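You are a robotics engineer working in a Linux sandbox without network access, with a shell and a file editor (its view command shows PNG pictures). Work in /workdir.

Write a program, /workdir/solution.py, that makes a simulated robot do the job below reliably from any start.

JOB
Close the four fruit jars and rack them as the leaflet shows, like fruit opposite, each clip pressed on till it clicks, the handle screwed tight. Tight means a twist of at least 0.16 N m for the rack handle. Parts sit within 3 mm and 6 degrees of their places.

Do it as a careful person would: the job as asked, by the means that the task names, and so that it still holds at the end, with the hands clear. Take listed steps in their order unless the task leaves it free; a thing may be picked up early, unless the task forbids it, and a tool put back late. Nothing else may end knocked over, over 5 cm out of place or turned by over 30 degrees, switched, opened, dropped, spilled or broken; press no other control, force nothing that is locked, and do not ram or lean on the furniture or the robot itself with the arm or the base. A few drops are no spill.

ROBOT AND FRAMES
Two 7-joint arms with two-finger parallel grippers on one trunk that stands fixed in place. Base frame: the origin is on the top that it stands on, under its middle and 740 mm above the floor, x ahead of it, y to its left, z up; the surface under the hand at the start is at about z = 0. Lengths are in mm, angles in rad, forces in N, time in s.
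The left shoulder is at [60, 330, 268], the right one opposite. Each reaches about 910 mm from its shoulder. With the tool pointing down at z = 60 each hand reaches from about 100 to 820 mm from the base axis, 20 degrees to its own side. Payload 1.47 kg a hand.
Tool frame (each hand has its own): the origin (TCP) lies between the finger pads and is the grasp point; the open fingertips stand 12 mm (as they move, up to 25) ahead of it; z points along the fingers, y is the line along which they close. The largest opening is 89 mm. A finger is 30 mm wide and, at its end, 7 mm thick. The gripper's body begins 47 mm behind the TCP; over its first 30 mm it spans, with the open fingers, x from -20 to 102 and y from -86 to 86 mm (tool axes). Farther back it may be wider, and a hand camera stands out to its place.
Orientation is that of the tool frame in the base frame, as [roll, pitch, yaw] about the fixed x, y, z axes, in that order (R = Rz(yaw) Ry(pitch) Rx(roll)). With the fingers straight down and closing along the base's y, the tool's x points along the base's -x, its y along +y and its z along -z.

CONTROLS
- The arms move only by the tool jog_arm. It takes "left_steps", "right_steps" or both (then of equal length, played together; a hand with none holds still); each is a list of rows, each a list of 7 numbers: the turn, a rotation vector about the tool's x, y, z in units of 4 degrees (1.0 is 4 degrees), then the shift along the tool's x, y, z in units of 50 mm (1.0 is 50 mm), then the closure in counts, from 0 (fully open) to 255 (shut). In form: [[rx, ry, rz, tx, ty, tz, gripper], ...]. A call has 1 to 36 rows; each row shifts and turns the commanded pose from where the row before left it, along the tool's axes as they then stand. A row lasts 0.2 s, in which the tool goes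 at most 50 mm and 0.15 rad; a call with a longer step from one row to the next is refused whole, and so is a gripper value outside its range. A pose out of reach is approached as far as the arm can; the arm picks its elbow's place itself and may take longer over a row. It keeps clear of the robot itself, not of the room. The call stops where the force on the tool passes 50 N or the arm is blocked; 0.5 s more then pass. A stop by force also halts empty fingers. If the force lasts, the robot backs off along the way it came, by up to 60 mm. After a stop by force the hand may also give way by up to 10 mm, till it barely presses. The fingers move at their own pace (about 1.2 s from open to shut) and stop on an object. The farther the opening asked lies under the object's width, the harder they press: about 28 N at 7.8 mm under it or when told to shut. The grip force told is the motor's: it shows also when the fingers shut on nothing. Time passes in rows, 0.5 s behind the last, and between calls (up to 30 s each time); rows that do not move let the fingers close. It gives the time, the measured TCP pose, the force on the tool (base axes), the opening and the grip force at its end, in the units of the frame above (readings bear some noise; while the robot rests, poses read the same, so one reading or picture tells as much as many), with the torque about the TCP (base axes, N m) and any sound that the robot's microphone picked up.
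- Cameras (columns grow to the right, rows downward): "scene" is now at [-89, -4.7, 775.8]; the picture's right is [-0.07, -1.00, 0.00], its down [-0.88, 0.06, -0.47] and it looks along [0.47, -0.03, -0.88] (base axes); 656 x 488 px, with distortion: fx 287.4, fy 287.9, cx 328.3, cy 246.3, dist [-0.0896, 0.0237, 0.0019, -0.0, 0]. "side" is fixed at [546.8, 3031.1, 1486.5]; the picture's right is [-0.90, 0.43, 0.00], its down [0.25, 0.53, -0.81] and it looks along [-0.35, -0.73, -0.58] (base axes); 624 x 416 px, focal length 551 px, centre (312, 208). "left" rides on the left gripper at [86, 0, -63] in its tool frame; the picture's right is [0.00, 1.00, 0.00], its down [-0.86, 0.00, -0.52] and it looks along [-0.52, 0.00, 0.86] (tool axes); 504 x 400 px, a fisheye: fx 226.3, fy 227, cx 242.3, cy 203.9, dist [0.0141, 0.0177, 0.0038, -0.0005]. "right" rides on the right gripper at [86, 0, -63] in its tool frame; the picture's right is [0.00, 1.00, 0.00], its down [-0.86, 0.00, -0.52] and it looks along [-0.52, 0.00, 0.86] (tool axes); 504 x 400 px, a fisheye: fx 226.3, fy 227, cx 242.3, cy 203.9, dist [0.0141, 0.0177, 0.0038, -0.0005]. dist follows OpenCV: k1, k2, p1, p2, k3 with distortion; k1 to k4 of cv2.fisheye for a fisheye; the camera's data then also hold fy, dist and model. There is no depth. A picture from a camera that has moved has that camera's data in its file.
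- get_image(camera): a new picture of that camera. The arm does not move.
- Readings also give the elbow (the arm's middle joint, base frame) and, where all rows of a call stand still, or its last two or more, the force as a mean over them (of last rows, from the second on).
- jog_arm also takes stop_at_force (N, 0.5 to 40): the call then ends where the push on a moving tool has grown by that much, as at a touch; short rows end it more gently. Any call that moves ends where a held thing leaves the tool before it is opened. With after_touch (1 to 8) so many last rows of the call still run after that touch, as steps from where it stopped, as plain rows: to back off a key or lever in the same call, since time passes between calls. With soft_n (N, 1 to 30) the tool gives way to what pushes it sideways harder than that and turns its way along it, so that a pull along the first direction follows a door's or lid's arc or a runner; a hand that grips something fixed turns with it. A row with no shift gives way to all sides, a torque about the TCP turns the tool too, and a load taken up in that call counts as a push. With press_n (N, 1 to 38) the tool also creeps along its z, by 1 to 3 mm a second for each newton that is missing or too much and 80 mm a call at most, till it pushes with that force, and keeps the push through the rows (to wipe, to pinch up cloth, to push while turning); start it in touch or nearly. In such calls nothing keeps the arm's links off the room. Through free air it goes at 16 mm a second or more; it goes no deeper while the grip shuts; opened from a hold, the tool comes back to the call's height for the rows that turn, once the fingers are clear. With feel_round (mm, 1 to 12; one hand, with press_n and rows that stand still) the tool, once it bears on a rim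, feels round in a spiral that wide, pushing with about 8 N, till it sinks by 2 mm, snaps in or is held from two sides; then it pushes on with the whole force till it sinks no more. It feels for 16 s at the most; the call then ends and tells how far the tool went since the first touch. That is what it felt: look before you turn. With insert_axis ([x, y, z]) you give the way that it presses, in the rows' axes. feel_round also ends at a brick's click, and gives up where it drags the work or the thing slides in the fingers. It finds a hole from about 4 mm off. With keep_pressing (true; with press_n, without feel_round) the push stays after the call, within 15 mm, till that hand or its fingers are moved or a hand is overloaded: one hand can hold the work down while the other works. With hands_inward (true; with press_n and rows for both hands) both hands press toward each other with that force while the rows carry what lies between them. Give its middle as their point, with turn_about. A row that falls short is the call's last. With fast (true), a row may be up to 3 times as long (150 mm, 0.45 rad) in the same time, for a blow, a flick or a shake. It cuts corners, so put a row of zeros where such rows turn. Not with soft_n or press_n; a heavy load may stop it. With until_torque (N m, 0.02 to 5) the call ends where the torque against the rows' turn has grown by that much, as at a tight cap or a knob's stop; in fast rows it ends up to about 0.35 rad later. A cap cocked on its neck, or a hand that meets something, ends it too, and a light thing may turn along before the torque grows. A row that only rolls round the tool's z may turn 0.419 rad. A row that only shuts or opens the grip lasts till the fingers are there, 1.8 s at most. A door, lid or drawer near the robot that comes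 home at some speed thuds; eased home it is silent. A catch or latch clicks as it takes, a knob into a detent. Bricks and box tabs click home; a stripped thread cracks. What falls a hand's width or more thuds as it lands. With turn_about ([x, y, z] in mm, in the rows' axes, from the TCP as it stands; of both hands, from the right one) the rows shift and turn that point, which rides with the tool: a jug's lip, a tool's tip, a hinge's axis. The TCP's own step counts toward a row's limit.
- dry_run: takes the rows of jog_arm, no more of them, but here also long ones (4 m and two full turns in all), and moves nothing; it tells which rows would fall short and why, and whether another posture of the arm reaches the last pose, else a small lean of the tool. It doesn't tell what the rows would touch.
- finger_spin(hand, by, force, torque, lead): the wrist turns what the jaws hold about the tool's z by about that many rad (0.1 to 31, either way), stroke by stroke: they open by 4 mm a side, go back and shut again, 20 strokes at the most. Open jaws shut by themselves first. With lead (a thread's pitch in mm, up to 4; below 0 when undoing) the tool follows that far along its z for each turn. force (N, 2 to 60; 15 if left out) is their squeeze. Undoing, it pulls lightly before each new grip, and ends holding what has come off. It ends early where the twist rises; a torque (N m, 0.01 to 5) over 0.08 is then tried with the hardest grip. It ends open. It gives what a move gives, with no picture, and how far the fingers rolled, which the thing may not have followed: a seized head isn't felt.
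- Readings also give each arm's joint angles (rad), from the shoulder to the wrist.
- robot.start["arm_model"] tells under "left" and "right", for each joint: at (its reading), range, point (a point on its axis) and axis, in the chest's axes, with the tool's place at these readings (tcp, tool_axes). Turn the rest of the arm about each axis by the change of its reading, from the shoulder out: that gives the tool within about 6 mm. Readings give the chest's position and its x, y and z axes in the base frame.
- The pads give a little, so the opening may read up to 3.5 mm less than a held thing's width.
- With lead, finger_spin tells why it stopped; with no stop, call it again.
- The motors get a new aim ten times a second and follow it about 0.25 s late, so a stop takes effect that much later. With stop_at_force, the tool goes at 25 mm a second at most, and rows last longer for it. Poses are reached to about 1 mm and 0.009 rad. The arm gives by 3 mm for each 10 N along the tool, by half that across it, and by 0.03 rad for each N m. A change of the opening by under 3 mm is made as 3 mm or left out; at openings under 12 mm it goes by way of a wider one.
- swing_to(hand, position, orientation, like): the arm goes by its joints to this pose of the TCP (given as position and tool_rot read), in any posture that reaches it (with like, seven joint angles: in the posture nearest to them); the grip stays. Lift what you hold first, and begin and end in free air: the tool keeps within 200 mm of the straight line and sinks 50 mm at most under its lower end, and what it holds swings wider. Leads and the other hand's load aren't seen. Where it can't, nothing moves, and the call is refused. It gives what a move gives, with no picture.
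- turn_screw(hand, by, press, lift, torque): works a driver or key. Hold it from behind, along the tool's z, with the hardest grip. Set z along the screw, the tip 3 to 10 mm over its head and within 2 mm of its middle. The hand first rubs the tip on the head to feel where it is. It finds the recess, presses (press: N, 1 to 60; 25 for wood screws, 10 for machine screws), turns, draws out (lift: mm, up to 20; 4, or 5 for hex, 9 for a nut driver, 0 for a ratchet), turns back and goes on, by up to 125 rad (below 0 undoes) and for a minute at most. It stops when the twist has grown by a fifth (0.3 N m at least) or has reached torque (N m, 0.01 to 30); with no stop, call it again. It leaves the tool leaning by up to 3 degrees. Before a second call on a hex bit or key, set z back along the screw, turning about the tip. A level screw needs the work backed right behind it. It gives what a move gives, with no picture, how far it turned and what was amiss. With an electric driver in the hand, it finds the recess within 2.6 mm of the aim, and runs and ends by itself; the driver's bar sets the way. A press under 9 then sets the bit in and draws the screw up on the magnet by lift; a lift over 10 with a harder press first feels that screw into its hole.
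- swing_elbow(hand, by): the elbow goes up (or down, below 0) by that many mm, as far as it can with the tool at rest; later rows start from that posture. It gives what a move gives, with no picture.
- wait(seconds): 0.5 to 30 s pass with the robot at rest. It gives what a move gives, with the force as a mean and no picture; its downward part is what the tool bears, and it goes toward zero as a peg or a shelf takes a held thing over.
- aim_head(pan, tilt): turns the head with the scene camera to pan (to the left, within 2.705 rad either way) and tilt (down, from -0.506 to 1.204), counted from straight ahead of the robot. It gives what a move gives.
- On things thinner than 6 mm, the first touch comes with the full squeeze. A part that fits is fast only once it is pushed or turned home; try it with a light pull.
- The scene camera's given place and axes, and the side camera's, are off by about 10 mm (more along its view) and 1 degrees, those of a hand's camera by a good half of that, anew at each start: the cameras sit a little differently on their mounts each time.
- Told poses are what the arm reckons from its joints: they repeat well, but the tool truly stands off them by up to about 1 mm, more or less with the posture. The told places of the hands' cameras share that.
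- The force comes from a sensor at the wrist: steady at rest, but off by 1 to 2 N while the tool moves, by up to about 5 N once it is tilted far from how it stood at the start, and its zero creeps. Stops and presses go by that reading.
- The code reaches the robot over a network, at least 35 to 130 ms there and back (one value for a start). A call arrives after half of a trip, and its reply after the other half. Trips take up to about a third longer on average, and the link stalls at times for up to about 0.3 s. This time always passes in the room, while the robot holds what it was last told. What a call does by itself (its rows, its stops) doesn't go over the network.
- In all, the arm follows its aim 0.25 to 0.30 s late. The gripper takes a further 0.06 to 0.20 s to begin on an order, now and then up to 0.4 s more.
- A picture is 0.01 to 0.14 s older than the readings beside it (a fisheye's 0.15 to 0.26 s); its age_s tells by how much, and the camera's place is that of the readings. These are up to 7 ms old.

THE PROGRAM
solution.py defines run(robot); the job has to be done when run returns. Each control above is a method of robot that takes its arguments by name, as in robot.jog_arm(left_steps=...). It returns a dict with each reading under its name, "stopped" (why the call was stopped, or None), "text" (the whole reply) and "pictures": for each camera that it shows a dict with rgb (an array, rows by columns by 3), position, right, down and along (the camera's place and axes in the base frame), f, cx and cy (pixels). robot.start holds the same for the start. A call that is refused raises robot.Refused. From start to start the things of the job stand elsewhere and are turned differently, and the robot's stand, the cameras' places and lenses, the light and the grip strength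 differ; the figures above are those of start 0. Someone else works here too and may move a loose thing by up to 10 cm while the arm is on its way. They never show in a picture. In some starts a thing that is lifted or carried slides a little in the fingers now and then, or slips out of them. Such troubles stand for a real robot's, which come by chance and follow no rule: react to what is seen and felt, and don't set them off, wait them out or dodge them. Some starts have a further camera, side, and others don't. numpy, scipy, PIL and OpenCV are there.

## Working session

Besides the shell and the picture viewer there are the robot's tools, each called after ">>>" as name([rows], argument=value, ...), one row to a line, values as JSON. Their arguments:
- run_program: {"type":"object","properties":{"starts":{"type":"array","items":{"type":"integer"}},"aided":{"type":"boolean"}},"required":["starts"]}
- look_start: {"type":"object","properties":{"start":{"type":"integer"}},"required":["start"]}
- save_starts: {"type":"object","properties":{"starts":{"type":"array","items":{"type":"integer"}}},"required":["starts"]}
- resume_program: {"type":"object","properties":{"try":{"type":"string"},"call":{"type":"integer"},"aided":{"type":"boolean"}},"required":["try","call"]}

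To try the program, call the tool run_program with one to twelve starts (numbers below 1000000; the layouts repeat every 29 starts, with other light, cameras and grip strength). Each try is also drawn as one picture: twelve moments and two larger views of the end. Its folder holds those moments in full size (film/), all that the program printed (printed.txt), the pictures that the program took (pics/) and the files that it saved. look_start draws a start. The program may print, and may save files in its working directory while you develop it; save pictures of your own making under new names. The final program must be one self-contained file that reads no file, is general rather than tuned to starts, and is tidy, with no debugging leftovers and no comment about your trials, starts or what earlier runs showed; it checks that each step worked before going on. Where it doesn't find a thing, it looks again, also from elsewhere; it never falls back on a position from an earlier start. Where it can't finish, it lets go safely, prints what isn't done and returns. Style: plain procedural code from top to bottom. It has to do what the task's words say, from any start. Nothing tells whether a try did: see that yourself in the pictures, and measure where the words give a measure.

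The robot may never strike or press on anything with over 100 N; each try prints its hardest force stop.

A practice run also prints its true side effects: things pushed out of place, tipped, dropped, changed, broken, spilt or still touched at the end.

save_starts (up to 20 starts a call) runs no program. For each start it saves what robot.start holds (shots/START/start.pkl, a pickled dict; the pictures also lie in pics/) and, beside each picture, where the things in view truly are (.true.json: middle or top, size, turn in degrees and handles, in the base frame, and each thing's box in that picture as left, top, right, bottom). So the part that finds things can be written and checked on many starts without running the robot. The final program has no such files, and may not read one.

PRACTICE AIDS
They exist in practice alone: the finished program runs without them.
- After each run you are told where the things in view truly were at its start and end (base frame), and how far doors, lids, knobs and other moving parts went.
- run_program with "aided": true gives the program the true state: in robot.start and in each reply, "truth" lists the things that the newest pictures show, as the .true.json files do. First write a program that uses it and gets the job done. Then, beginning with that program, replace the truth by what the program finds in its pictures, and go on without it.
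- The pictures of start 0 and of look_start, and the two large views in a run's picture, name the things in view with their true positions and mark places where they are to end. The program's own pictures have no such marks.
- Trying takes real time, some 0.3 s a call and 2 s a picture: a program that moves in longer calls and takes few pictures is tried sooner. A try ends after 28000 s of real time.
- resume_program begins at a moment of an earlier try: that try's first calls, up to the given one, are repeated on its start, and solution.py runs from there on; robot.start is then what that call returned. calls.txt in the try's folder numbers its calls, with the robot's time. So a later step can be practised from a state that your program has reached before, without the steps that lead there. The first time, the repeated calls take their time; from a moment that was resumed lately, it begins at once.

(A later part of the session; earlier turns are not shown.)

```bash
cd /workdir && cat src/p7_job.py
```

```text
# ---------------------------------------------------------------- the steps of the job

def without_load(view):
    (p, r), balls = view["pose"], state[view["hand"]]["load"]["balls"]
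    return without(view, np.c_[p + balls[:, :3] @ r.T, balls[:, 3] + 2])


def check_lids(view):
    """Make sure that the lids which aren't clipped yet still lie on their jars, as far as the view shows them."""
    for socket, stack in enumerate(world["rack"]["stacks"]):
        green = green_on_jar([view], sockets()[socket])
        if stack[-1:] == ["lid"] and len(green) >= 12 and green.mean() < 0.3:
            world["doubtful"].add(socket)
            raise Trouble("a jar doesn't show its lid")


def bring_to_rack(hand, kind, socket, extra_cost=lambda q: 0):
    """Bring the load over its place in the rack, and return that place as it is seen from there."""
    for _ in range(3):
        before = world["rack"]["at"]
        number = carry_to(hand, rack_places(kind, socket), "the rack", extra_cost)
        view = without_load(take_view(hand))
        if not see_rack([view], 10):
            views = [without_load(view) for view in look_round(hand, before, 380)]
            find_rack(views)
            see_rack(views, 20)
        elif apart(before, world["rack"]["at"]) < 6:
            check_lids(view)
            at, rot, _ = rack_places(kind, socket)[number]
            if kind in ("ring", "lid", "clip"):
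                top = world["rack"]["stacks"][socket][-1]
                seen = fit_round([view], top, at_height(at, SEATS[top]), 4.6)
                at = at + 0.75 * at_height(seen["at"] - at, 0) * (seen["score"] > 0.3)
            return at, rot
    raise Trouble("the rack doesn't stay put")


def add_jar(kind, socket):
    """Put a jar into a socket; if it doesn't show there afterwards, it counts as loose again."""
    def sits(views):
        seen = fit_jar(views, jar, 6) if views else None
        return not views or (seen["score"] > 0.25 and apart(seen["at"], at) < 3.5)

    hand = fetch(kind, socket)
    at, rot = bring_to_rack(hand, kind, socket)
    jar = {"kind": kind, "at": at, **state[hand]["load"]["extras"]}
    seat_load(hand, at, rot, 1.6)
    let_go(hand, 72)
    if not sits([take_view(hand)]) and not sits(look_round(hand, at, 220)):
        miss(kind, at, "doesn't sit right")
    world["rack"]["stacks"][socket].append(kind)


def centre_on_jar(hand, at):
    """Push what lies on a jar to its middle, by shutting the fingers on the flange one way, then across."""
    take_turn(hand)
    grip(hand, 80)
    yaws = range(0, 180, 15)
    for _ in range(2):
        options = [option for yaw in yaws for tilt in (0, -15, 15, -30, 30)
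                   for option in pinches(at_height(at, 63), heading(yaw), turn(heading(yaw), tilt) @ -UP, 56.8, 80,
                                         abs(tilt) / 15)]
        option = hover_at(hand, rank_poses(hand, options), "the jar")
        state["retreat"] = option["p"] + option["back"]
        if settle(hand, option["p"], option["r"]):
            grip(hand, 56)
        let_go(hand, 80)
        yaws = bearing(option["r"][:, 1]) + np.arange(60, 121, 15)


def inspect(socket):
    """Centre what lies on the jar in a socket, and see what that is."""
    at, stack = sockets()[socket], world["rack"]["stacks"][socket]
    hand, had_lid = hand_near(at), "lid" in stack
    centre_on_jar(hand, at)
    views = [take_view(hand)]
    tops = [kind for kind in ("lid", "ring") if lies_on_jar(views, kind, at_height(at, SEATS[kind]))]
    stack[1:] = ["ring", "lid"] if "lid" in tops else tops
    world["doubtful"].discard(socket)
    if had_lid and "lid" not in stack:
        miss("lid", at, "has come off its jar")


def add_top(kind, socket):
    """Put a ring or a lid onto the jar in a socket."""
    hand = fetch(kind, socket)
    at, rot = bring_to_rack(hand, kind, socket)
    world["doubtful"].add(socket)
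    if kind == "lid":
        seat_load(hand, at, rot, 1.6)
    elif touch_down(hand, at, rot, 14) > 5:
        raise Trouble("something is in the ring's way")
    let_go(hand, 17 if kind == "ring" else 72)
    views, at = [take_view(hand)], at_height(at, SEATS[kind])
    if not lies_on_jar(views, kind, at) or (kind == "ring" and apart(fit_round(views, kind, at, 6)["at"], at) > 2.5):
        raise Trouble(f"the {kind} doesn't sit right")
    world["rack"]["stacks"][socket].append(kind)
    world["doubtful"].discard(socket)


def press_home(hand, rest):
    """Press the clip down; tells whether it clicks or, unheard, has taken hold of the jar."""
    state["heard"] = False
    for _ in range(40):
        push = np.array(reading(hand, "force")) - rest
        stopped = shift(hand, at_height(0.15 * push, -1.5 if push[2] < 38 else -0.7))["stopped"]
        if state["heard"] or stopped or push[2] > 45:
            break
    glide(hand, pose(hand)[0])
    if state["heard"]:
        return True
    holds = shift(hand, 7 * UP, step=2.0)[f"{hand}_force"][2] < rest[2] - 1.4
    if holds:
        feel(hand, -9 * UP, 5)
    return holds


def add_clip(kind, socket):
    """Press a clip onto the lid in a socket, lying the way the leaflet shows."""
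    hand = fetch(kind, socket)
    at, rot = bring_to_rack(hand, kind, socket)
    rest = np.array(reading(hand, "force"))
    for across in (0, 2, -2, 4, -4):
        if not any(touch_down(hand, at + rot @ (along, across, 0), rot, 42) < 20 for along in (0, 2.5, -2.5, 5, -5)):
            world["sought"] = (kind, at)
            raise Trouble("the clip won't go over the lid")
        if press_home(hand, rest):
            world["rack"]["stacks"][socket].append(kind)
            return let_go(hand, 30)
    world["doubtful"].add(socket)
    raise Trouble("the clip doesn't click")


def wrist_room(hand, q):
    """How many degrees the tool can still turn clockwise, seen from above, on the wrist alone."""
    arm = state[hand]["arm"]
    return float(np.degrees(2.75 - q[6] * np.sign(arm["axes"][6] @ arm["tool"][:, 2])))


def spin(hand, degrees, step=8.0, **options):
    """Turn the tool clockwise about the handle's axis; tells whether the turn was stopped."""
    (p, r), pivot = state[hand]["aim"], world["pivot"]
    n = int(np.ceil(abs(degrees) / step))
    rows = [[*(-UP @ r * degrees / n / 4).tolist(), 0, 0, 0, counts(state[hand]["opening"])]] * n
    reply = command("jog_arm", **{f"{hand}_steps": rows}, turn_about=(at_height(pivot - p, 0) @ r).tolist(), **options)
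    swung = turn(UP, -degrees)
    state[hand]["aim"] = (at_height(pivot + swung @ (p - pivot), pose(hand)[0][2]), swung @ r)
    if reply["stopped"]:
        state[hand]["aim"] = pose(hand)
    return bool(reply["stopped"])


def start_handle():
    """Set the handle on the stud in the rack's middle, and turn it until it has taken the thread."""
    hand = fetch("handle", None)
    see_foot(hand)
    at, rot = bring_to_rack(hand, "handle", None, lambda q: abs(wrist_room(hand, q) - 300) / 30)
    seat_load(hand, at, rot, 1.3)
    p, r = state[hand]["aim"]
    world["pivot"] = p + r @ state[hand]["load"]["at"]
    spin(hand, min(280, wrist_room(hand, joints(hand))), press_n=4, until_torque=0.09)
    if not on_thread(hand):
        raise Trouble("the handle hasn't taken the thread")


def screw_down(hand):
    """Turn the handle half a turn at a grip until it is tight."""
    for _ in range(12):
        grip(hand, 86)
        slack, (p, r) = reading(hand, "moment")[2], pose(hand)
        glide(hand, at_height(world["pivot"], p[2]), turn(UP, bearing(-r[:, 0])) @ DOWN)
        if wrist_room(hand, joints(hand)) < 150:
            spin(hand, -180)
        settle(hand, at_height(world["pivot"], p[2]), state[hand]["aim"][1])
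        if abs(grip(hand, 0) - 18.4) > 3.5:
            world["handle"] = "loose"
            let_go(hand, 86)
            miss("handle", world["pivot"], "has come off the stud")
        if spin(hand, min(180, wrist_room(hand, joints(hand))), 5.0, press_n=4, until_torque=0.09):
            for _ in range(14):
                spin(hand, 3, press_n=6)
                if reading(hand, "moment")[2] - slack >= 0.24:
                    return
    raise Trouble("the handle doesn't come tight")


def add_handle():
    if world["handle"] == "loose":
        start_handle()
    hand = state["working"]
    screw_down(hand)
    world["handle"] = "tight"
    p, r = pose(hand)
    world["parts"].append(part_at("handle", at_height(p, 17), turn(UP, bearing(r[:, 0]))))
    let_go(hand, 60)


# ---------------------------------------------------------------- the job

def recover():
    """Get the working hand free and empty, with what it held set down, and look for what is missing."""
    hand = state["working"]
    state[hand]["aim"] = pose(hand)
    if state[hand]["load"]:
        check_free(hand)
    if state["retreat"] is not None:
        retreat, state["retreat"] = state["retreat"], None
        glide(hand, retreat, step=12.0)
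    load = state[hand]["load"]
    if load:
        p, r = pose(hand)
        part = part_at(load["kind"], p + r @ load["at"], r @ load["rot"])
        set_down(hand, free_spots(part, part["standing"]))
    if state["missing"]:
        (kind, place), state["missing"] = state["missing"], None
        grip(hand, OPEN)
        below = {k for k, socket in enumerate(sockets()) if apart(socket, place) < 130}
        unseen = not search_near(kind, place)
        if place[2] > CLEAR_HEIGHT or (unseen and kind in ("ring", "lid")):
            world["doubtful"] |= below
        if unseen and kind != "handle" and over_rack({"at": place}):
            world["hidden"] = kind


def persist(step):
    """Do a step, starting it over when something goes wrong; tells whether it got done."""
    began = state["reading"]["time"]
    for attempt in range(14):
        if state["reading"]["time"] > began + PATIENCE:
            break
        try:
            if attempt:
                recover()
            step()
            world["margin"] = 1.0
            return True
        except (Trouble, Missing, ArithmeticError, LookupError, ValueError) as trouble:
            print(f"Starting a step over: {trouble}.")
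    return False


def begin(robot):
    """Take over the robot's state, and get a first idea of the room from the pictures at the start."""
    state.update(robot=robot, reading=robot.start, working="right", retreat=None, missing=None, heard=False)
    for hand in HANDS:
        state[hand] = {"arm": load_arm(robot.start, hand), "aim": pose(hand), "rest": joints(hand),
                       "opening": OPEN, "load": None, "mount": np.zeros(6), "refused": [], "parked": False}
    map_room([make_view(hand, robot.start["pictures"][hand]) for hand in HANDS])
    rack = {"kind": "rack", "at": np.array([300.0, -150, 0]), "yaw": 0.0, "stacks": [[], [], [], []]}
    world.update({"rack": rack, "parts": [rack], "handle": "loose", "failed grips": [], "margin": 1.0,
                  "doubtful": set(), "sought": None, "hidden": None,
                  "heights": np.full(bench_grid(*CLUTTER_AREA, CELL).shape[:2], 150.0)})
    clear_clutter([])


def clear_round_rack():
    """Shift the parts that the filled rack would hem in, while there is room to take them."""
    filled = {**world["rack"], "stacks": np.transpose(LAYERS).tolist()}
    near = [part for kind in ("lid", "clip", "handle") for part in parts_of(kind)
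            if apart(part["at"], filled["at"]) < 180]
    for part in near:
        goal = free_spots(part, False)
        now = plan_pick(part, goal, False)
        world["parts"].append(filled)
        later = plan_pick(part, goal, False)
        forget(filled)
        if now and (not later or later[1][0]["cost"] > now[1][0]["cost"] + 3.5):
            shift_part(part)


def advance():
    """Put right what is amiss in the rack, if anything is; else do the leaflet's next step."""
    stacks = world["rack"]["stacks"]
    for part in strays():
        return shift_part(part) or make_room(part)
    if world["sought"]:
        sought, world["sought"] = world["sought"], None
        grip(state["working"], OPEN)
        return search_near(*sought)
    for socket in [socket for socket in world["doubtful"] if 0 < len(stacks[socket]) < len(LAYERS)]:
        return inspect(socket)
    for layer, step in enumerate((add_jar, add_top, add_top, add_clip)):
        for socket, kind in enumerate(LAYERS[layer]):
            if len(stacks[socket]) == layer:
                return step(kind, socket)
    return add_handle()


def assemble():
    """Work through the leaflet's steps, up to one that can't be done."""
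    for _ in range(60):
        if world["handle"] == "tight" or not persist(advance):
            return


def stand_down():
    """Put down whatever is still held, open the fingers and take the hand clear."""
    hand = state["working"]
    state["missing"] = None
    if not persist(recover) and state[hand]["load"]:
        for _ in range(8):
            if feel(hand, -70 * UP, 3):
                break
    if state[hand]["load"] or world["handle"] == "started":
        let_go(hand, 80)
    park(hand)


def run(robot):
    begin(robot)
    if persist(survey):
        persist(clear_round_rack)
        assemble()
    persist(stand_down)
    for layer, kinds in enumerate(LAYERS):
        lacking = sum(len(stack) <= layer for stack in world["rack"]["stacks"])
        if lacking:
            print(f"Not done: {lacking} of the {kinds[0] if layer else 'jar'}s not in place.")
    if world["handle"] != "tight":
        print("Not done: the handle not screwed tight.")
```

```bash
cd /workdir && cat src/p5_survey.py
```

```text
# ---------------------------------------------------------------- looking about

def other(hand):
    return HANDS[hand == "left"]


def park(hand):
    """Lean an arm back with its hand high up, turned outward as far as there is room, out of the other's way."""
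    rests = np.array([(outward, -1.1, 0, 1.5, 0, 1.6, 0) for outward in (0.9, 0.5, 0.25, 0)])
    roomy = travel_gaps(hand, rests).min(1) > 25
    rest = rests[roomy][0] if roomy.any() else rests[-1]
    p, r, _, _ = forward(hand, rest)
    travel(hand, rest, p[0], r[0])
    state[hand].update(rest=rest, parked=True)


def take_turn(hand):
    """Let this hand be the one that works; the other one rests."""
    if not state[other(hand)]["parked"]:
        park(other(hand))
    state["working"], state[hand]["parked"] = hand, False


def hand_near(place):
    """The hand to look at a place with: the working one, unless the other is much nearer."""
    hand = state["working"]
    far = {side: apart(place, state[side]["arm"]["points"][0]) for side in HANDS}
    return other(hand) if far[hand] > max(600, far[other(hand)]) and state[other(hand)]["mount"].any() else hand


def about(yaw, spread, cost=0.0):
    return [(yaw + change, cost + abs(change) / 40) for change in range(-spread, spread + 1, 20)]


def look_at(hand, target, distance, yaws, tilts=(10, 0, 20)):
    """A view of the target from about that far, in a list; empty where the arm can't get there."""
    take_turn(hand)
    options = []
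    for yaw, yaw_cost in yaws:
        for rank, tilt in enumerate(tilts):
            r = turn(UP, yaw) @ DOWN @ turn((0, 1, 0), tilt)
            options.append({"p": np.array(target) - r @ (distance * SIGHT_LINE + CAMERA_AT), "r": r, "back": 0 * UP,
                            "opening": reading(hand, "grip_width"), "cost": yaw_cost + 0.7 * rank})
    try:
        hover_at(hand, rank_poses(hand, options, extra=11), "a viewpoint")
    except Trouble:
        return []
    return [take_view(hand)]


def look_round(hand, target, distance):
    """Views of a place from three sides."""
    return [blank_leaflets(view) for yaw in (180, 60, -60)
            for view in look_at(hand, target - 25 * heading(yaw), distance, about(yaw, 40), (10, 0, 20, -20, -35))]


def overview(thorough=False):
    """Views of the bench from above everything on it, each hand taking its own half."""
    far = 130 - world["bench"]["edge"]
    spots = {"left": [(240, 420), (430, 400), (430, 130), (230, 130)],
             "right": [(200, far), (500, far), (430, -130), (230, -130)]}
    if thorough:
        spots["left"] += [(100, 160), (520, 250)]
        spots["right"] += [(100, -160), (60, far), (350, -330), (600, far)]
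    views = []
    for hand in HANDS:
        grip(hand, OPEN)
        for x, y in spots[hand]:
            views += look_at(hand, (x, y, 0), 440, about(180, 60) + about(0, 60, 0.5))
    return views


def calibrate(hand):
    """Look at the empty rack from all round, and so learn how the hand's camera sits."""
    rack, views = world["rack"], []
    for yaw, aside, distance, tilts in ((180, 60, 230, (10, 20)), (110, -70, 260, (0, 10)), (30, 0, 200, (20, 10)),
                                        (-50, 70, 260, (0, 10)), (-120, -50, 220, (20, 10))):
        views += look_at(hand, rack["at"] + aside * heading(yaw + 90), distance, about(yaw, 40), tilts + (-20, -35))
    if not views:
        raise Trouble("the rack is out of this hand's sight")
    found = max((fit_holes(view, (*rack["at"][:2], 0), 45) for view in views[:2]), key=lambda fit: fit[1])[0][:3]
    for _ in range(2):
        state[hand]["mount"], found, misfit = fit_mount(views, found)
    if misfit > 0.6:
        state[hand]["mount"] = np.zeros(6)
        raise Trouble("the views of the rack don't agree")
    rack.update(at=at_height(found, 0), yaw=found[2])
    return views


# ---------------------------------------------------------------- keeping track of the parts

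def parts_of(kind):
    return [part for part in world["parts"] if part["kind"] == kind]


def forget(*parts):
    world["parts"] = [known for known in world["parts"] if not any(known is part for part in parts)]


def still_needed(kind):
    return (2 if kind in JARS else 4) - sum(stack.count(kind) for stack in world["rack"]["stacks"])


def in_rack(part):
    return any(apart(part["at"], socket) < 35 and stack for socket, stack in zip(sockets(), world["rack"]["stacks"]))


def over_rack(part):
    return apart(part["at"], world["rack"]["at"]) < 110


def strays():
    """The loose parts, bar the handle, that lie on the rack or close by a socket; jars come first."""
    return [part for kind in SEATS for part in parts_of(kind)
            if over_rack(part) or any(apart(part["at"], socket) < BY_SOCKET for socket in sockets())]


def loosen(socket):
    """Count the jar in a socket, with what lies on it, as a loose part again, so that it gets lifted out."""
    stack = world["rack"]["stacks"][socket]
    if 0 < len(stack) < len(LAYERS):
        world["parts"].append({"kind": stack[0], "at": sockets()[socket], "top": stack[-1]})
        world["doubtful"].add(socket)
        stack.clear()


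def find_rounds(views, kind):
    """The loose round parts of a kind that the views show, the clearest first."""
    found, jars = [], [socket for socket, stack in zip(sockets(), world["rack"]["stacks"]) if stack]
    jars += [part["at"] for part in world["parts"] if "top" in part]
    if jars and kind not in JARS:
        tops = np.concatenate([jar + np.r_[circle(21, 66, 12), [66 * UP]] for jar in jars])
        views = [without(view, np.c_[tops, np.full(len(tops), 13)]) for view in views]
    for place, _ in spot_round(views, kind)[:9]:
        part = fit_round(views, kind, at_height(place, 0), 8)
        raised = fit_round(views, kind, at_height(place, 15), 8, 9)
        if raised["score"] > part["score"] + (0 if kind == "ring" else 0.1):
            part = raised
        if part["score"] < 0.25 or in_rack(part) or any(apart(part["at"], known["at"]) < 30 for known in found):
            continue
        if kind in JARS or part["score"] > 0.34 or with_tilt(views, part)["score"] > 0.34:
            found.append(part)
    found.sort(key=lambda part: -part["score"])
    if kind in JARS and sum(part["score"] > 0.4 for part in found) < still_needed(kind):
        for jar in [jar for jar in spot_fallen_jars(views) if jar["kind"] == kind][:1]:
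            found = [jar] + [part for part in found if apart(part["at"], jar["at"]) > 50]
    return found[:still_needed(kind)]


def take_stock(views):
    """Work out anew from views of the whole bench where the loose parts, bar the clips, and the clutter are."""
    views = [blank_leaflets(view) for view in views]
    forget(*(part for kind in (*MARKS, "handle") for part in parts_of(kind)))
    for kind in MARKS:
        world["parts"] += find_rounds(views, kind)
    found = [spot_handle(views)] + ([] if parts_of("board") else [fit_board(views, parts_of("ring"))])
    world["parts"] += [part for part in found if part]
    map_clutter(views, 0)
    clear_clutter([world["rack"]])
    for place in spot_blue(views)[:2]:
        if not parts_of("handle"):
            search_near("handle", place)


def see_rack(views, reach):
    """Refit the rack's pose near where it was; tells whether the views show it there."""
    rack = world["rack"]
    plate = rim_score(views, "plate", rack["at"])
    empty = [hole for k, stack in enumerate(rack["stacks"]) if not stack for hole in HOLES[5 * k:5 * k + 5]]
    holes = [hole_score(view, np.array(empty)) for view in views if empty]
    tops = [(k, stack[:3][-1]) for k, stack in enumerate(rack["stacks"]) if stack]
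    rims = [(at_height(SOCKETS[k], SEATS[kind])[None], rim_score(views, kind, at_height(sockets()[k], SEATS[kind])))
            for k, kind in tops]

    def score(poses):
        return (plate(poses * (1, 1, 0)) + sum(fit(poses) for fit in holes) * len(empty) / 10 / len(views)
                + sum(fit(laid_out(seat, poses)[:, 0]) for seat, fit in rims) / 4)

    before = np.array([*rack["at"][:2], rack["yaw"]])
    best, _ = best_fit(score, before, (reach, reach, 2 * reach), (2, 2, 3))
    if plate(best[None] * (1, 1, 0))[0] < 0.2:
        return False
    if np.abs(best - before).max() < 3:
        best = (best + before) / 2
    rack.update(at=at_height(best, 0), yaw=best[2])
    return True


def find_rack(views):
    """Put the rack where these views show it, wherever that is."""
    place = spot_rack(views)
    if place is None:
        raise Trouble("the rack doesn't show")
    world["rack"]["at"] = at_height(place, 0)


def survey():
    """Map the room, find the rack, learn how the cameras sit, and find the parts."""
    views = overview()
    map_room(views)
    find_rack(views)
    map_clutter([blank_leaflets({**view, "colour": view["colour"].copy()}) for view in views], 1)
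    among_parts = np.linalg.norm(bench_grid(*CLUTTER_AREA, CELL) - world["rack"]["at"], axis=-1) < 280
    world["heights"][among_parts] = np.minimum(world["heights"][among_parts], HEIGHTS["cherry"] + 10)
    clear_clutter([])
    calibrate("right")
    for _ in range(2):
        try:
            calibrate("left")
            break
        except Trouble as trouble:
            print(f"The left hand's camera isn't set up: {trouble}.")
            find_rack(look_round("right", world["rack"]["at"], 380))
            calibrate("right")
    map_room(views)
    take_stock(views)
    search_for("clip", False)


def survey_clips(xs, ys, fallen):
    """Look closely at a stretch of the bench for the clips, which hardly show from afar."""
    views = []
    for row, y in enumerate(np.linspace(*ys, int((ys[1] - ys[0]) / 190) + 2)):
        for x in np.linspace(*xs, int((xs[1] - xs[0]) / 200) + 2)[::(-1) ** row]:
            if on_bench(np.array([x, y, 0]), -40):
                views += look_at("right" if y < 150 else "left", (x, y, 0), 230, [(a, 0) for a in range(0, 360, 30)])
    views = [blank_leaflets(view) for view in views]
    note_clips(views, (xs[0] - 170, xs[1] + 170), (ys[0] - 120, ys[1] + 150), fallen)


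def note_clips(views, xs, ys, fallen):
    """Add the clips that the views show within these bounds to the known parts."""
    for clip in spot_clips(views, xs, ys, fallen):
        known = [apart(clip_middle(clip), clip_middle(part)) < 30 for part in parts_of("clip")]
        if clip["score"] > 0.32 and not any(known) and len(known) < still_needed("clip"):
            world["parts"].append(clip)
    clear_clutter(parts_of("clip"))


def search_for(kind, thorough):
    """Look for loose parts of a kind where none is known."""
    if kind != "clip":
        views = overview(thorough)
        if not see_rack(best_views(views, world["rack"]["at"], 3), 10):
            find_rack(views)
        take_stock(views)
        return
    survey_clips((170, 540), (90 - world["bench"]["edge"], -100), thorough)
    if thorough:
        survey_clips((170, 500), (80, 400), True)


def search_near(kind, place):
    """Look round a place for a part that is no longer where it was; tells whether one turned up."""
    known = len(world["parts"])
    views = look_round(hand_near(place), at_height(place, 0), {"clip": 240, "ring": 260, "lid": 260}.get(kind, 330))
    if views and kind == "clip":
        note_clips(views, (place[0] - 170, place[0] + 170), (place[1] - 170, place[1] + 170), True)
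    elif views:
        found = [spot_handle(views)] if kind == "handle" else find_rounds(views, kind)
        for part in found:
            if part and apart(part["at"], place) < 250 and all(
                    apart(part["at"], same["at"]) > 30 for same in parts_of(kind)):
                world["parts"].append(with_tilt(views, part))
                clear_clutter([part])
    for part in world["parts"][known:]:
        part["just found"] = apart(part["at"], place) < 10
    return len(world["parts"]) > known
```

```bash
cd /workdir && cat src/p4_parts.py
```

```text
# ---------------------------------------------------------------- round parts

def greenness(view):
    return view["colour"][..., 1] / -0.2


def paleness(view):
    return view["colour"][..., 2] / -0.2


def lid_green(view):
    return np.minimum(ramp(view["colour"][..., 1], -0.18, -0.28), ramp(view["colour"][..., 2], -0.6, -0.5))


def cherry_red(view):
    return np.minimum(ramp(view["colour"][..., 1], 0.1, 0.4), ramp(view["colour"][..., 2], -0.02, -0.15))


def plum_yellow(view):
    return np.minimum(ramp(view["colour"][..., 2], 0.15, 0.45), ramp(view["colour"][..., 1], 0.35, 0.2))


def ring_orange(view):
    return np.minimum(ramp(view["colour"][..., 1], 0.12, 0.5), ramp(view["colour"][..., 2], -0.2, -0.08))


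def bar_blue(view):
    red, yellow = view["colour"][..., 1], view["colour"][..., 2]
    return np.minimum(ramp(yellow, -0.42, -0.62), ramp(red, -0.08, -0.2))


# Per kind: the colour that gives it away, the height of that, the radii it fills and those it leaves bare.
MARKS = {"cherry": (cherry_red, 62, (0, 17), (33, 46)), "plum": (plum_yellow, 62, (0, 17), (33, 46)),
         "lid": (lid_green, 10, (0, 25), (34, 44)), "ring": (ring_orange, 19, (23, 28), (0, 17))}
# Per kind, its round edges: a colour, whether that lies inside (1) or outside (-1), a weight, and the circles
# (radius, height) of which the edge is the outline (1) or the gap that they leave (-1).
FLANGE = (greenness, 1, 0.4, 1, [(29, 55), (29, 60), (22, 70)])
MOUTH = [(19.5, 60.5), (19.5, 70)]
RIMS = {"cherry": [FLANGE, (cherry_red, 1, 0.6, -1, MOUTH)],
        "plum": [FLANGE, (plum_yellow, 1, 0.6, -1, MOUTH)],
        "lid": [(greenness, 1, 1.0, 1, [(28.2, 12.7)])],
        "lid on ring": [(greenness, 1, 0.55, 1, [(28.2, 12.7)]), (greenness, 1, 0.45, -1, [(24.5, -0.7), (24.5, 2.2)])],
        "ring": [(ring_orange, 1, 0.5, 1, [(28.8, 1), (28.8, 4)]), (ring_orange, -1, 0.5, -1, [(23.5, 1), (23.5, 4)])],
        "plate": [(paleness, 1, 1.0, 1, [(97, 0), (97, 5)])],
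        "foot": [(paleness, 1, 1.0, 1, [(10.5, 12.5)])]}


def spot_round(views, kind):
    """Rough places of the loose parts of a kind, with scores, the likeliest first."""
    colour, height, filled, bare = MARKS[kind]
    grid = bench_grid((-60, 760), (-850, 700), 3, height)
    image = mosaic(views, colour, grid)
    score = (disc_mean(image, 3, *filled) - disc_mean(image, 3, *bare)) * on_bench(grid, 5)
    return peaks(score, grid, 0.2, 30)


def rim_score(views, kind, centre):
    """A function that tells how well a part's round edges fit the views for rows of (x, y, z, two tilts)."""
    normals, probes = circle(1, 0, 60), []
    rims = RIMS["lid on ring" if kind == "lid" and centre[2] > 60 else kind]
    for view in views:
        for colour, inside, weight, outline, circles in rims:
            radii, heights = np.array(circles, float).T
            eye = camera_pose(view)[0] - centre - heights.mean() * UP
            chosen = (outline * (radii - np.outer((normals @ eye - radii.mean()) / eye[2], heights))).argmax(1)
            edge = normals * radii[chosen, None] + heights[chosen, None] * UP
            blur = normals * np.linalg.norm(eye) / 230
            sides = [np.concatenate([edge + sign * k * blur for k in (1.0, 2.2)]) for sign in (-inside, inside)]
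            probes.append((view, colour(view), *sides, weight / len(views)))

    def score(poses):
        at, rot = poses[:, None, :3], tipped(poses[:, 3:]).transpose(0, 2, 1) if poses[:, 3:].any() else np.eye(3)
        return sum(weight * mean_seen(np.clip(sample(view, at + inner @ rot, image)
                                              - sample(view, at + outer @ rot, image), -0.3, 1))
                   for view, image, inner, outer, weight in probes)

    return score


def best_views(views, centre, count):
    """The views that show what lies about a point best: from near by and with little in the way."""
    hidden = [np.isnan(sample(view, centre + circle(25, 0, 12))[:, 0]).mean() for view in views]
    costs = [np.linalg.norm(view["place"] - centre) * (1 + 2 * share) for view, share in zip(views, hidden)]
    return [views[i] for i in np.argsort(costs) if hidden[i] < 0.7][:count]


def fit_round(views, kind, start, reach, rise=0, tilt=(0, 0)):
    """A round part with the middle of its underside within reach of start, and a score for the fit."""
    views = best_views(views, start + 55 * UP * (kind in JARS), 3) or views[:1]
    score = rim_score(views, kind, start)
    best, fit = best_fit(score, (*start, *tilt), (reach, reach, rise, 0, 0), (1.5, 1.5, 3, 1, 1))
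    return {"kind": kind, "at": at_height(best, max(best[2], 0)), "tilt": best[3:], "score": fit}


def with_tilt(views, part):
    """A part as it is or, if it is a ring or a lid that leans on something, refitted with its tilt."""
    def resting(poses):
        rims = circle(26, 0, 72) @ tipped(poses[:, 2:]).transpose(0, 2, 1) + poses[:, None, :3] * (1, 1, 0)
        return np.c_[poses[:, :2], (floor_under(rims) - rims[..., 2]).max(1), poses[:, 2:]]

    if part["kind"] not in ("ring", "lid"):
        return part
    score = rim_score(best_views(views, part["at"], 3) or views[:1], part["kind"], part["at"])
    fits = [best_fit(lambda poses: score(resting(poses)), (*part["at"][:2], 0, 0), (6, 6, spread, spread), (2, 2, 7, 7))
            for spread in (0, 42)]
    best, fit = fits[int(fits[1][1] > fits[0][1] + 0.03)]
    at = resting(best[None])[0, :3]
    return {**part, "at": at, "tilt": best[2:], "score": fit} if fit > part["score"] - 0.08 else part


def fit_jar(views, jar, reach):
    """A standing jar refitted near its place, by the ring or the lid on it if it has one."""
    top = jar.get("top", jar["kind"])
    rise = (SEATS[top] - SEATS[jar["kind"]]) * UP
    seen = fit_round(views, top, jar["at"] + rise, reach)
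    return {**jar, "at": seen["at"] - rise, "score": seen["score"]}


def green_on_jar(views, at):
    """For the points of a lid's top that the views show, whether they have a lid's colour."""
    middle = at_height(at, SEATS["lid"]) + np.concatenate([circle(radius, 6, 12) for radius in (4, 9, 13)])
    green = np.concatenate([sample(view, middle, greenness(view)) for view in views])
    return green[np.isfinite(green)] > 0.7


def lies_on_jar(views, kind, at):
    """Whether the views show a ring or a lid on the jar whose seat is at."""
    if kind == "ring":
        return fit_round(views, kind, at, 6)["score"] > 0.4
    green = green_on_jar(views, at)
    return green.sum() > 0.4 * len(green)


def arches(radius, xs, span):
    """Points on top of a jar that lies along x with its flange at x = 0, up to span degrees from its crest."""
    return np.array([(x, 0, 28) + radius * heading(90 + angle)[[2, 0, 1]]
                     for x in xs for angle in range(-span, span + 1, 15)])


def fit_fallen_jar(views, start, reach, spread):
    """A jar on its side near the pose start (its flange's x and y, its mouth's bearing), as a part with a score."""
    views = best_views(views, at_height(start, 30), 3) or views[:1]
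    glass = np.r_[arches(28, (-1, 2), 75), arches(22, (6, 9), 45)]
    beside = np.r_[arches(26, (-6, -8, -16), 45), [(x, y, 28) for x in (-2, 0, 2) for y in (-35, -33, 33, 35)],
                   arches(24, (26,), 60)]
    body = arches(24, (-15, -25, -35, -45), 45)
    images = [(view, np.clip(greenness(view), 0, 1), ramp(np.linalg.norm(view["colour"][..., 1:], axis=-1), 0.08, 0.2))
              for view in views]

    def score(poses):
        seen = lambda view, points, image: mean_seen(sample(view, laid_out(points, poses), image))
        return sum(seen(view, glass, green) - seen(view, beside, green) + 0.4 * (seen(view, body, strange) - 1)
                   for view, green, strange in images) / len(views)

    best, fit = best_fit(score, start, (reach, reach, spread), (3, 3, 10))
    yellow = np.concatenate([sample(view, laid_out(body, best[None])[0])[:, 2] for view in views])
    return {"kind": JARS[int((yellow > 0.05).mean() > 0.15)], "at": at_height(best, 0), "yaw": best[2],
            "standing": False, "score": fit}


def spot_fallen_jars(views):
    """The jars that lie on their sides, the clearest first."""
    grid = bench_grid((-60, 760), (-850, 700), 3, 46)
    glass = disc_mean(mosaic(views, greenness, grid), 3, 0, 9)
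    places = [place for place, _ in peaks(glass * on_bench(grid), grid, 0.4, 21)
              if all(apart(place, part["at"]) > (100 if part["kind"] == "rack" else 36) for part in world["parts"])]
    jars = [fit_fallen_jar(views, at_height(place, 0), 15, 180) for place in places[:25]]
    upright = lambda jar: fit_round(views, jar["kind"], jar["at"] - 18 * heading(jar["yaw"]), 15)["score"] > 0.4
    return sorted((jar for jar in jars if jar["score"] > 0.5 and not upright(jar)), key=lambda jar: -jar["score"])


# ---------------------------------------------------------------- straight edges: the clips and the board

LIGHT_AND_WARMTH = np.array([(1, 0), (0, 0.5), (0, 1)], np.float32)


def edge_field(views, grid):
    """Per grid cell, how clearly edges run there in the views, with their doubled angle, as a complex number."""
    step = grid[1, 0, 0] - grid[0, 0, 0]
    total, weights = np.zeros(grid.shape[:2], np.complex64), np.zeros(grid.shape[:2], np.float32)
    for view in views:
        offset = camera_pose(view)[0] - grid
        distance = np.linalg.norm(offset, axis=-1)
        image = cv2.GaussianBlur(sample(view, grid) @ LIGHT_AND_WARMTH, (0, 0), 0.5 / step)
        slope = (cv2.Sobel(image, -1, 0, 1) + 1j * cv2.Sobel(image, -1, 1, 0)) / (8 * step)
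        size = np.linalg.norm(slope, axis=-1) + 1e-6
        weight = np.isfinite(size) * np.minimum(230 / distance, 1.2) ** 3 * (offset[..., 2] / distance) ** 2
        total += weight * np.nan_to_num((slope ** 2).sum(-1) * (1 / (size * (size + 0.03))))
        weights += weight
    return ndimage.gaussian_filter(total / np.maximum(weights, 0.4), 0.7 / step)


def strokes(corners, z, mirrored=True):
    """A bent line as strokes: their points about 2 mm apart, and the doubled angle of their normal."""
    result = []
    for side in (1, -1) if mirrored else (1,):
        line = np.array([(side * x, y, z) for x, y in corners], float)
        for a, b in zip(line, line[1:]):
            count = max(int(apart(a, b) / 2), 2)
            result.append((a + (np.arange(count)[:, None] + 0.5) / count * (b - a),
                           -np.exp(2j * np.radians(bearing(b - a)))))
    return result


# A clip's own frame: its length along x. Lying, its hump points along y from the top plate at y = 0.
CLIP_EDGES = {"lying": strokes([(0, 13), (6.7, 12.5), (6.7, 0), (29.5, 0), (29.8, -26)], 16),
              "standing": (strokes([(7, 8), (29.5, 8), (29.5, -8), (7, -8)], 29)
                           + strokes([(0, 8), (6.7, 8), (6.7, -8), (0, -8)], HEIGHTS["clip"])),
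              "upturned": (strokes([(0, 8), (6.7, 8), (6.7, -8), (0, -8)], 13) + strokes([(7, 8), (29.5, 8)], 13)
                           + strokes([(7, -8), (29.5, -8)], 13) + strokes([(32, 8), (32, -8)], HEIGHTS["clip"]))}
BOARD_EDGE = strokes([(85, 92), (85, -128), (0, -128)], 8) + strokes([(20, 92), (85, 92)], 8)


def stroke_score(views, model, centre, reach, step, lift=0):
    """A function that tells how well the strokes fit the views for rows of (x, y, yaw)."""
    xs, ys = (centre[0] - reach, centre[0] + reach), (centre[1] - reach, centre[1] + reach)
    fields = {z: edge_field(views, bench_grid(xs, ys, step, z + lift)) for z in {p[0, 2] for p, _ in model}}
    lengths = np.sqrt([len(points) for points, _ in model])

    def score(poses):
        fits = []
        for points, normal in model:
            cells = (laid_out(points, poses)[..., :2] - (xs[0], ys[0])) / step
            edges = ndimage.map_coordinates(fields[points[0, 2]], cells.transpose(2, 0, 1), order=1).mean(1)
            fits.append((edges * np.conj(normal * np.exp(2j * np.radians(poses[:, 2])))).real)
        fits = np.array(fits)
        mean = lengths @ fits / lengths.sum()
        return 0.4 * mean + 0.6 * lengths @ np.minimum(fits, mean) / lengths.sum()

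    return score


def spot_strokes(views, model, grid, yaws):
    """Poses (x, y, yaw) at which the strokes may lie in the grid, the likeliest first."""
    step = grid[1, 0, 0] - grid[0, 0, 0]
    heights = {points[0, 2] for points, _ in model}
    fields = {z: edge_field(views, grid + z * UP) for z in heights}
    half, scores = int(45 / step), []
    for yaw in yaws:
        score = 0
        for z in heights:
            kernel = np.zeros((2 * half + 1, 2 * half + 1), np.complex64)
            for points, normal in model:
                cells = np.round(points @ turn(UP, yaw).T / step).astype(int) + half
                if points[0, 2] == z:
                    np.add.at(kernel, (cells[:, 0], cells[:, 1]), normal * np.exp(2j * np.radians(yaw)))
            score += sum(cv2.filter2D(part(fields[z]).copy(), -1, part(kernel).copy()) for part in (np.real, np.imag))
        scores.append(score / sum(len(points) for points, _ in model))
    off_sockets = np.linalg.norm(grid[:, :, None] - sockets(), axis=-1).min(-1) > 38
    best = np.max(scores, 0) * on_bench(grid, -15) * off_sockets
    cells = np.dstack([grid[..., :2], np.array(yaws)[np.argmax(scores, 0)]])
    return [cell for cell, _ in peaks(best, cells, 0.08, 10)]


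def fit_clip(views, start, way, reach, lift=0):
    """A clip that rests that way near the pose start (x, y, yaw) and that far up, as a part with a score."""
    near = best_views(views, at_height(start, lift + 16), 4) or views[:1]
    score = stroke_score(near, CLIP_EDGES[way], start, 50 + reach, 0.6, lift)
    best, fit = best_fit(score, start, (reach, reach, 2 * reach), (1.5, 1.5, 3))
    fit *= 1.9 if lift > 50 else 1.15 if way == "upturned" else 1  # on a lid or seen from inside, it is fainter
    return {"kind": "clip", "at": at_height(best, lift), "yaw": best[2], "way": way, "standing": way == "standing",
            "score": fit}


def clip_middle(clip):
    return clip["at"] - 7.5 * (clip["way"] == "lying") * heading(clip["yaw"] + 90)


def spot_clips(views, xs, ys, fallen):
    """The clips within these bounds, the clearest first; fallen ones may be upturned or on top of something."""
    found = []
    for lift in (0, 8, 16) if fallen else (0,):
        for way in CLIP_EDGES if fallen else ("lying", "standing"):
            yaws = range(0, 360 if way == "lying" else 180, 6)
            starts = spot_strokes(views, CLIP_EDGES[way], bench_grid(xs, ys, 1.5, lift), yaws)
            found += [fit_clip(views, start, way, 3.1, lift) for start in starts[:16]]
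    for socket, stack in zip(sockets(), world["rack"]["stacks"]):
        if stack[-1:] == ["lid"]:
            found += [fit_clip(views, (*socket[:2], yaw), "standing", 15, RESTS["clip"]) for yaw in (0, 60, 120)]
    clips = []
    for clip in sorted(found, key=lambda clip: -clip["score"]):
        if all(apart(clip_middle(clip), clip_middle(known)) > 30 for known in clips):
            clips.append(clip)
    return clips


def fit_board(views, rings):
    """The board that four rings lie on in a square, as a part; None where they don't."""
    places = np.array([ring["at"] for ring in rings])
    if len(places) != 4 or np.ptp(np.linalg.norm(places - places.mean(0), axis=1)) > 15:
        return None
    middle = places.mean(0)
    yaw = np.degrees(np.angle(-(((places - middle) @ (1, 1j, 0)) ** 4).sum())) / 4
    score = stroke_score(views, BOARD_EDGE, middle, 175, 1.5)
    fits = [best_fit(score, (*middle[:2], yaw + quarter), (4, 4, 0), (2, 2, 2), 1) for quarter in range(0, 360, 90)]
    best, _ = max(fits, key=lambda fit: fit[1])
    return {"kind": "board", "at": at_height(best, 0), "yaw": best[2]}


# ---------------------------------------------------------------- the handle

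def blue_blob(view, near, reach):
    """The blue bar in the level plane through near: its middle there and its bearing, or None."""
    grid = bench_grid((near[0] - reach, near[0] + reach), (near[1] - reach, near[1] + reach), 0.7, near[2])
    blue = sample(view, grid, bar_blue(view))
    labels, count = ndimage.label(ndimage.binary_closing(blue > 0.4, iterations=3))
    if not count:
        return None
    blob = ndimage.binary_fill_holes(labels == np.bincount(labels.ravel())[1:].argmax() + 1)
    fringe = ndimage.binary_dilation(blob, iterations=2)
    cut = np.isnan(blue[fringe]).sum() > 25 or fringe.sum() > fringe[1:-1, 1:-1].sum()
    if cut or not 230 < blob.sum() * 0.49 < 2300:
        return None
    return grid[blob].mean(0), bearing(np.linalg.eigh(np.cov(grid[blob][:, :2].T))[1][:, 1])


def spot_blue(views):
    """Points at which the handle's bar may be, the likeliest first."""
    found = []
    for height in (10, 25, 60, 100, HANDLE_LENGTH):
        grid = bench_grid((-60, 760), (-850, 700), 3, height)
        blue = mean_seen(np.array([sample(view, grid, bar_blue(view)) for view in views]), 0, 2 / len(views))
        far = np.linalg.norm(grid - world["rack"]["at"], axis=-1)
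        found += peaks(disc_mean(blue, 3, 0, 20) * on_bench(grid, -40) * ramp(far, 900, 550), grid, 0.12, 40)[:2]
    return [place for place, _ in sorted(found, key=lambda peak: -peak[1])]


def spot_handle(views):
    """The handle as a part, whether it lies or stands; None if the views don't show it."""
    for place in spot_blue(views):
        handle = fit_handle(views, place)
        if handle and handle["score"] > 0.12:
            return handle
    return None


def fit_stem(views, bar, yaw, spread):
    """The way from the bar to the foot, within spread degrees of square to that bearing, and a score for it."""
    lengths = np.arange(14, HANDLE_LENGTH - 1, 2.5)
    radii = np.where(lengths > HANDLE_LENGTH - 14, 10.5, 5)[:, None]

    def ways(angles):
        yaws, pitches = np.radians(angles.T)
        return np.c_[np.cos(yaws) * np.cos(pitches), np.sin(yaws) * np.cos(pitches), np.sin(pitches)]

    def score(angles):
        stems = ways(angles)[:, None]
        line, total = bar + lengths[:, None] * stems, 0
        for view in views:
            sides, pale = unit(np.cross(stems, camera_pose(view)[0] - line)), paleness(view)
            for sign in (-1, 1):
                inner, outer = (sample(view, line + sign * sides * (radii + k), pale) for k in (-1.6, 1.6))
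                total += mean_seen(np.clip(inner - outer, -0.5, 1))
        return total / (2 * len(views)) - (line[:, -1, 2] < 9.5)

    to_bench, slope = (10.5 - bar[2]) / 2.35, 36 * (len(views) > 1)
    fits = [best_fit(score, (yaw + side, to_bench), (spread, slope), (1.5, 1.5)) for side in (-90, 90)]
    best, fit = max(fits, key=lambda fit: fit[1])
    return ways(best[None])[0], fit


def fit_handle(views, near):
    """The handle with its bar near that point, as a part; None if too few views show the bar."""
    blobs = [(view, blue_blob(view, near, 70)) for view in views]
    blobs = [(view, camera_pose(view)[0], *blob) for view, blob in blobs if blob]
    blobs = sorted(blobs, key=lambda blob: np.linalg.norm(blob[1] - near))[:4]
    if len(blobs) < (1 if near[2] < 20 else 2):
        return None
    across = [(np.eye(3) - np.outer(unit(p - eye), unit(p - eye))) / np.sum((p - eye) ** 2) for _, eye, p, _ in blobs]
    steady = np.diag([0, 0, 2e-8])
    bar = np.linalg.solve(sum(across) + steady, sum(a @ blob[1] for a, blob in zip(across, blobs)) + steady @ near)
    bar[2], views, yaw = max(bar[2], 9), [blob[0] for blob in blobs], blobs[0][3]
    level, on_end = (np.mean([sample(view, bar + np.outer(range(-26, 27, 4), axis), bar_blue(view)) > 0.4
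                              for view in views]) for axis in (heading(yaw), UP))
    if max(level, on_end) < 0.6:
        return None
    handle = {"kind": "handle", "at": bar, "axis": heading(yaw)}
    if 20 < bar[2] < 60 and on_end > level + 0.1:
        bar[2], handle["axis"] = 31, UP
    if bar[2] < HANDLE_LENGTH - 10:
        stem, fit = fit_stem(views, bar, yaw, 90 if handle["axis"][2] else 12)
        return {**handle, "stem": stem, "standing": False, "score": fit - 0.25 * (len(views) == 1)}
    if over_rack(handle):
        foot = at_height(world["rack"]["at"], RESTS["handle"])
    else:
        foot, bar[2] = at_height(bar, 0), HANDLE_LENGTH
    return {**handle, "stem": unit(foot - bar), "standing": True, "score": 1.0}


# ---------------------------------------------------------------- what is in the way

def posts_of(part):
    """Upright cylinders (x, y, radius, top) that hold a part."""
    kind, (x, y, z) = part["kind"], part["at"]
    if kind == "rack":
        return [(x, y, 97, 4), (x, y, 10, 15), (x, y, 5, STUD_TOP)] + [
            (*socket[:2], 29, SEATS[stack[-1]] + HEIGHTS[stack[-1]])
            for socket, stack in zip(sockets(), part["stacks"]) if stack]
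    if kind == "board":
        return [(*(part["at"] + 96 * heading(part["yaw"] - 90))[:2], 5, 22)]
    if kind == "clip":
        points = np.concatenate([points[::2] for points, _ in CLIP_EDGES[part["way"]]])
        return [(px, py, 2.5, top) for px, py, top in points @ turn(UP, part["yaw"]).T + part["at"]]
    if kind == "handle":
        bar = [(part["at"] + k * part["axis"], 10) for k in range(-21, 22, 7)]
        stem = [(part["at"] + k * part["stem"], 6 if k < 120 else 12) for k in range(14, 130, 7)]
        return [(p[0], p[1], radius, p[2] + radius) for p, radius in bar + stem]
    if kind in JARS and not part.get("standing", True):
        middles = np.array([(along, side, 0) for along in (-45, -23, -1) for side in (-15, 15)])
        return [(px, py, 16, 58) for px, py, _ in part["at"] + middles @ turn(UP, part["yaw"]).T]
    height = 57 if part.get("way") == "lying" else HEIGHTS[kind] + np.hypot(*part.get("tilt", (0, 0))) / 2
    return [(x, y, 29, z + height + 8 * ("top" in part))]


def solids_of(part):
    """The board and its rails as boxes, each the rows (normal, offset) of its faces."""
    if part["kind"] != "board":
        return []
    normals = np.array([heading(part["yaw"] + quarter) for quarter in range(0, 360, 90)] + [UP])
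    boxes = [(85, 92, 85, 128, 8)] + [(76, y + 4, 76, 4 - y, 16) for y in (-61, -29, 29, 61)]
    return [np.c_[normals, normals @ part["at"] + box] for box in boxes]


def floor_under(points):
    """The height of the bench, the board or the rack's frame under these points."""
    floors = [planes[4, 3] * ((points @ planes[:4, :3].T - planes[:4, 3]).max(-1) < 0)
              for part in world["parts"] for planes in solids_of(part)]
    middle = np.linalg.norm((points - world["rack"]["at"])[..., :2], axis=-1)
    socket = np.linalg.norm((points[..., None, :] - sockets())[..., :2], axis=-1).min(-1)
    return np.max(floors + [6 * (middle < 97), 17 * (middle < 10), 19 * (np.abs(socket - 28.8) < 1.8)], 0)


def bare_wood(view):
    """1 where a view shows the plain bench, 0 where it shows anything else."""
    light, red, yellow = cv2.split(cv2.GaussianBlur(np.nan_to_num(view["colour"]), (0, 0), 1.0))
    slope = np.hypot(cv2.Sobel(light, -1, 1, 0), cv2.Sobel(light, -1, 0, 1)) / 8
    thing = ((np.abs(red - 0.015) > 0.145) | (np.abs(yellow - 0.035) > 0.185) | (slope > 0.05)).astype(np.uint8)
    thing = cv2.morphologyEx(thing, cv2.MORPH_CLOSE, cv2.getStructuringElement(cv2.MORPH_ELLIPSE, (11, 11)))
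    blank = cv2.dilate(np.isnan(view["colour"][..., 0]).astype(np.uint8), np.ones((9, 9))) > 0
    return np.where(blank, np.nan, 1 - thing).astype(np.float32)


def map_clutter(views, slack):
    """Carve out of the space over the bench all that some view sees through; the rest is clutter."""
    grid = bench_grid(*CLUTTER_AREA, CELL)
    corner, heights = grid[0, 0, :2], np.arange(CELL / 2, 290, CELL)
    bare, hidden = (np.zeros((len(heights), *grid.shape[:2]), np.float32) for _ in range(2))
    posts = np.concatenate([FIXED_POSTS, [(*world["rack"]["at"][:2], 97, 19)], *map(posts_of, world["parts"])])
    for view in views:
        eye = camera_pose(view)[0]
        image = sample(view, grid, bare_wood(view))
        image[ndimage.binary_dilation(image < 0.7, np.ones((2 * slack + 1,) * 2))] = 0
        known = ~on_bench(grid, 8) | (np.linalg.norm(grid - eye, axis=-1) > 1.9 * eye[2])
        for x, y, radius, top in posts:
            for scale in eye[2] / (eye[2] - np.linspace(0, min(top, eye[2] - 60), int(top / 20) + 2)):
                middle = eye[:2] + ((x, y) - eye[:2]) * scale
                known |= np.linalg.norm(grid[..., :2] - middle, axis=-1) < radius * scale + 8 + 2 * CELL * slack
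        for planes in [planes for part in world["parts"] for planes in solids_of(part)]:
            known |= (grid @ planes[:4, :3].T - planes[:4, 3]).max(-1) < 14 + 2 * CELL * slack
        image[known & ~(image > 0.7)] = np.nan
        for level, z in enumerate(heights[heights < eye[2] - 40]):
            scale = eye[2] / (eye[2] - z)
            row, column = (corner - eye[:2]) * (scale - 1) / CELL
            seen = cv2.warpAffine(image, np.array([[scale, 0, column], [0, scale, row]]), image.shape[::-1],
                                  flags=cv2.INTER_NEAREST | cv2.WARP_INVERSE_MAP, borderValue=np.nan)
            bare[level] += seen > 0.7
            hidden[level] += seen <= 0.7
    solid = (hidden >= 3) & (bare <= 0.15 * hidden) & on_bench(grid, 8)
    labels, _ = ndimage.label(ndimage.binary_dilation(solid), np.ones((3, 3, 3)))
    solid &= np.isin(labels, np.flatnonzero(np.bincount(labels[0].ravel()) >= 25))
    world["heights"] = (solid * (heights[:, None, None] + CELL / 2)).max(0)
    clear_clutter([])


def clear_clutter(parts):
    """Drop low clutter that has turned out to be these parts, and work out the distances to the rest."""
    grid, heights = bench_grid(*CLUTTER_AREA, CELL), world["heights"]
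    for part in parts:
        for x, y, radius, top in posts_of(part):
            heights[(np.linalg.norm(grid[..., :2] - (x, y), axis=-1) < radius + 28) & (heights < top + 70)] = 0
    free = np.arange(0, 360, CELL) > heights[..., None] - 1e-3
    free[0, 0, 0] = False
    world["clutter"] = (ndimage.distance_transform_edt(free) * CELL - CELL / 2).astype(np.float32)
```

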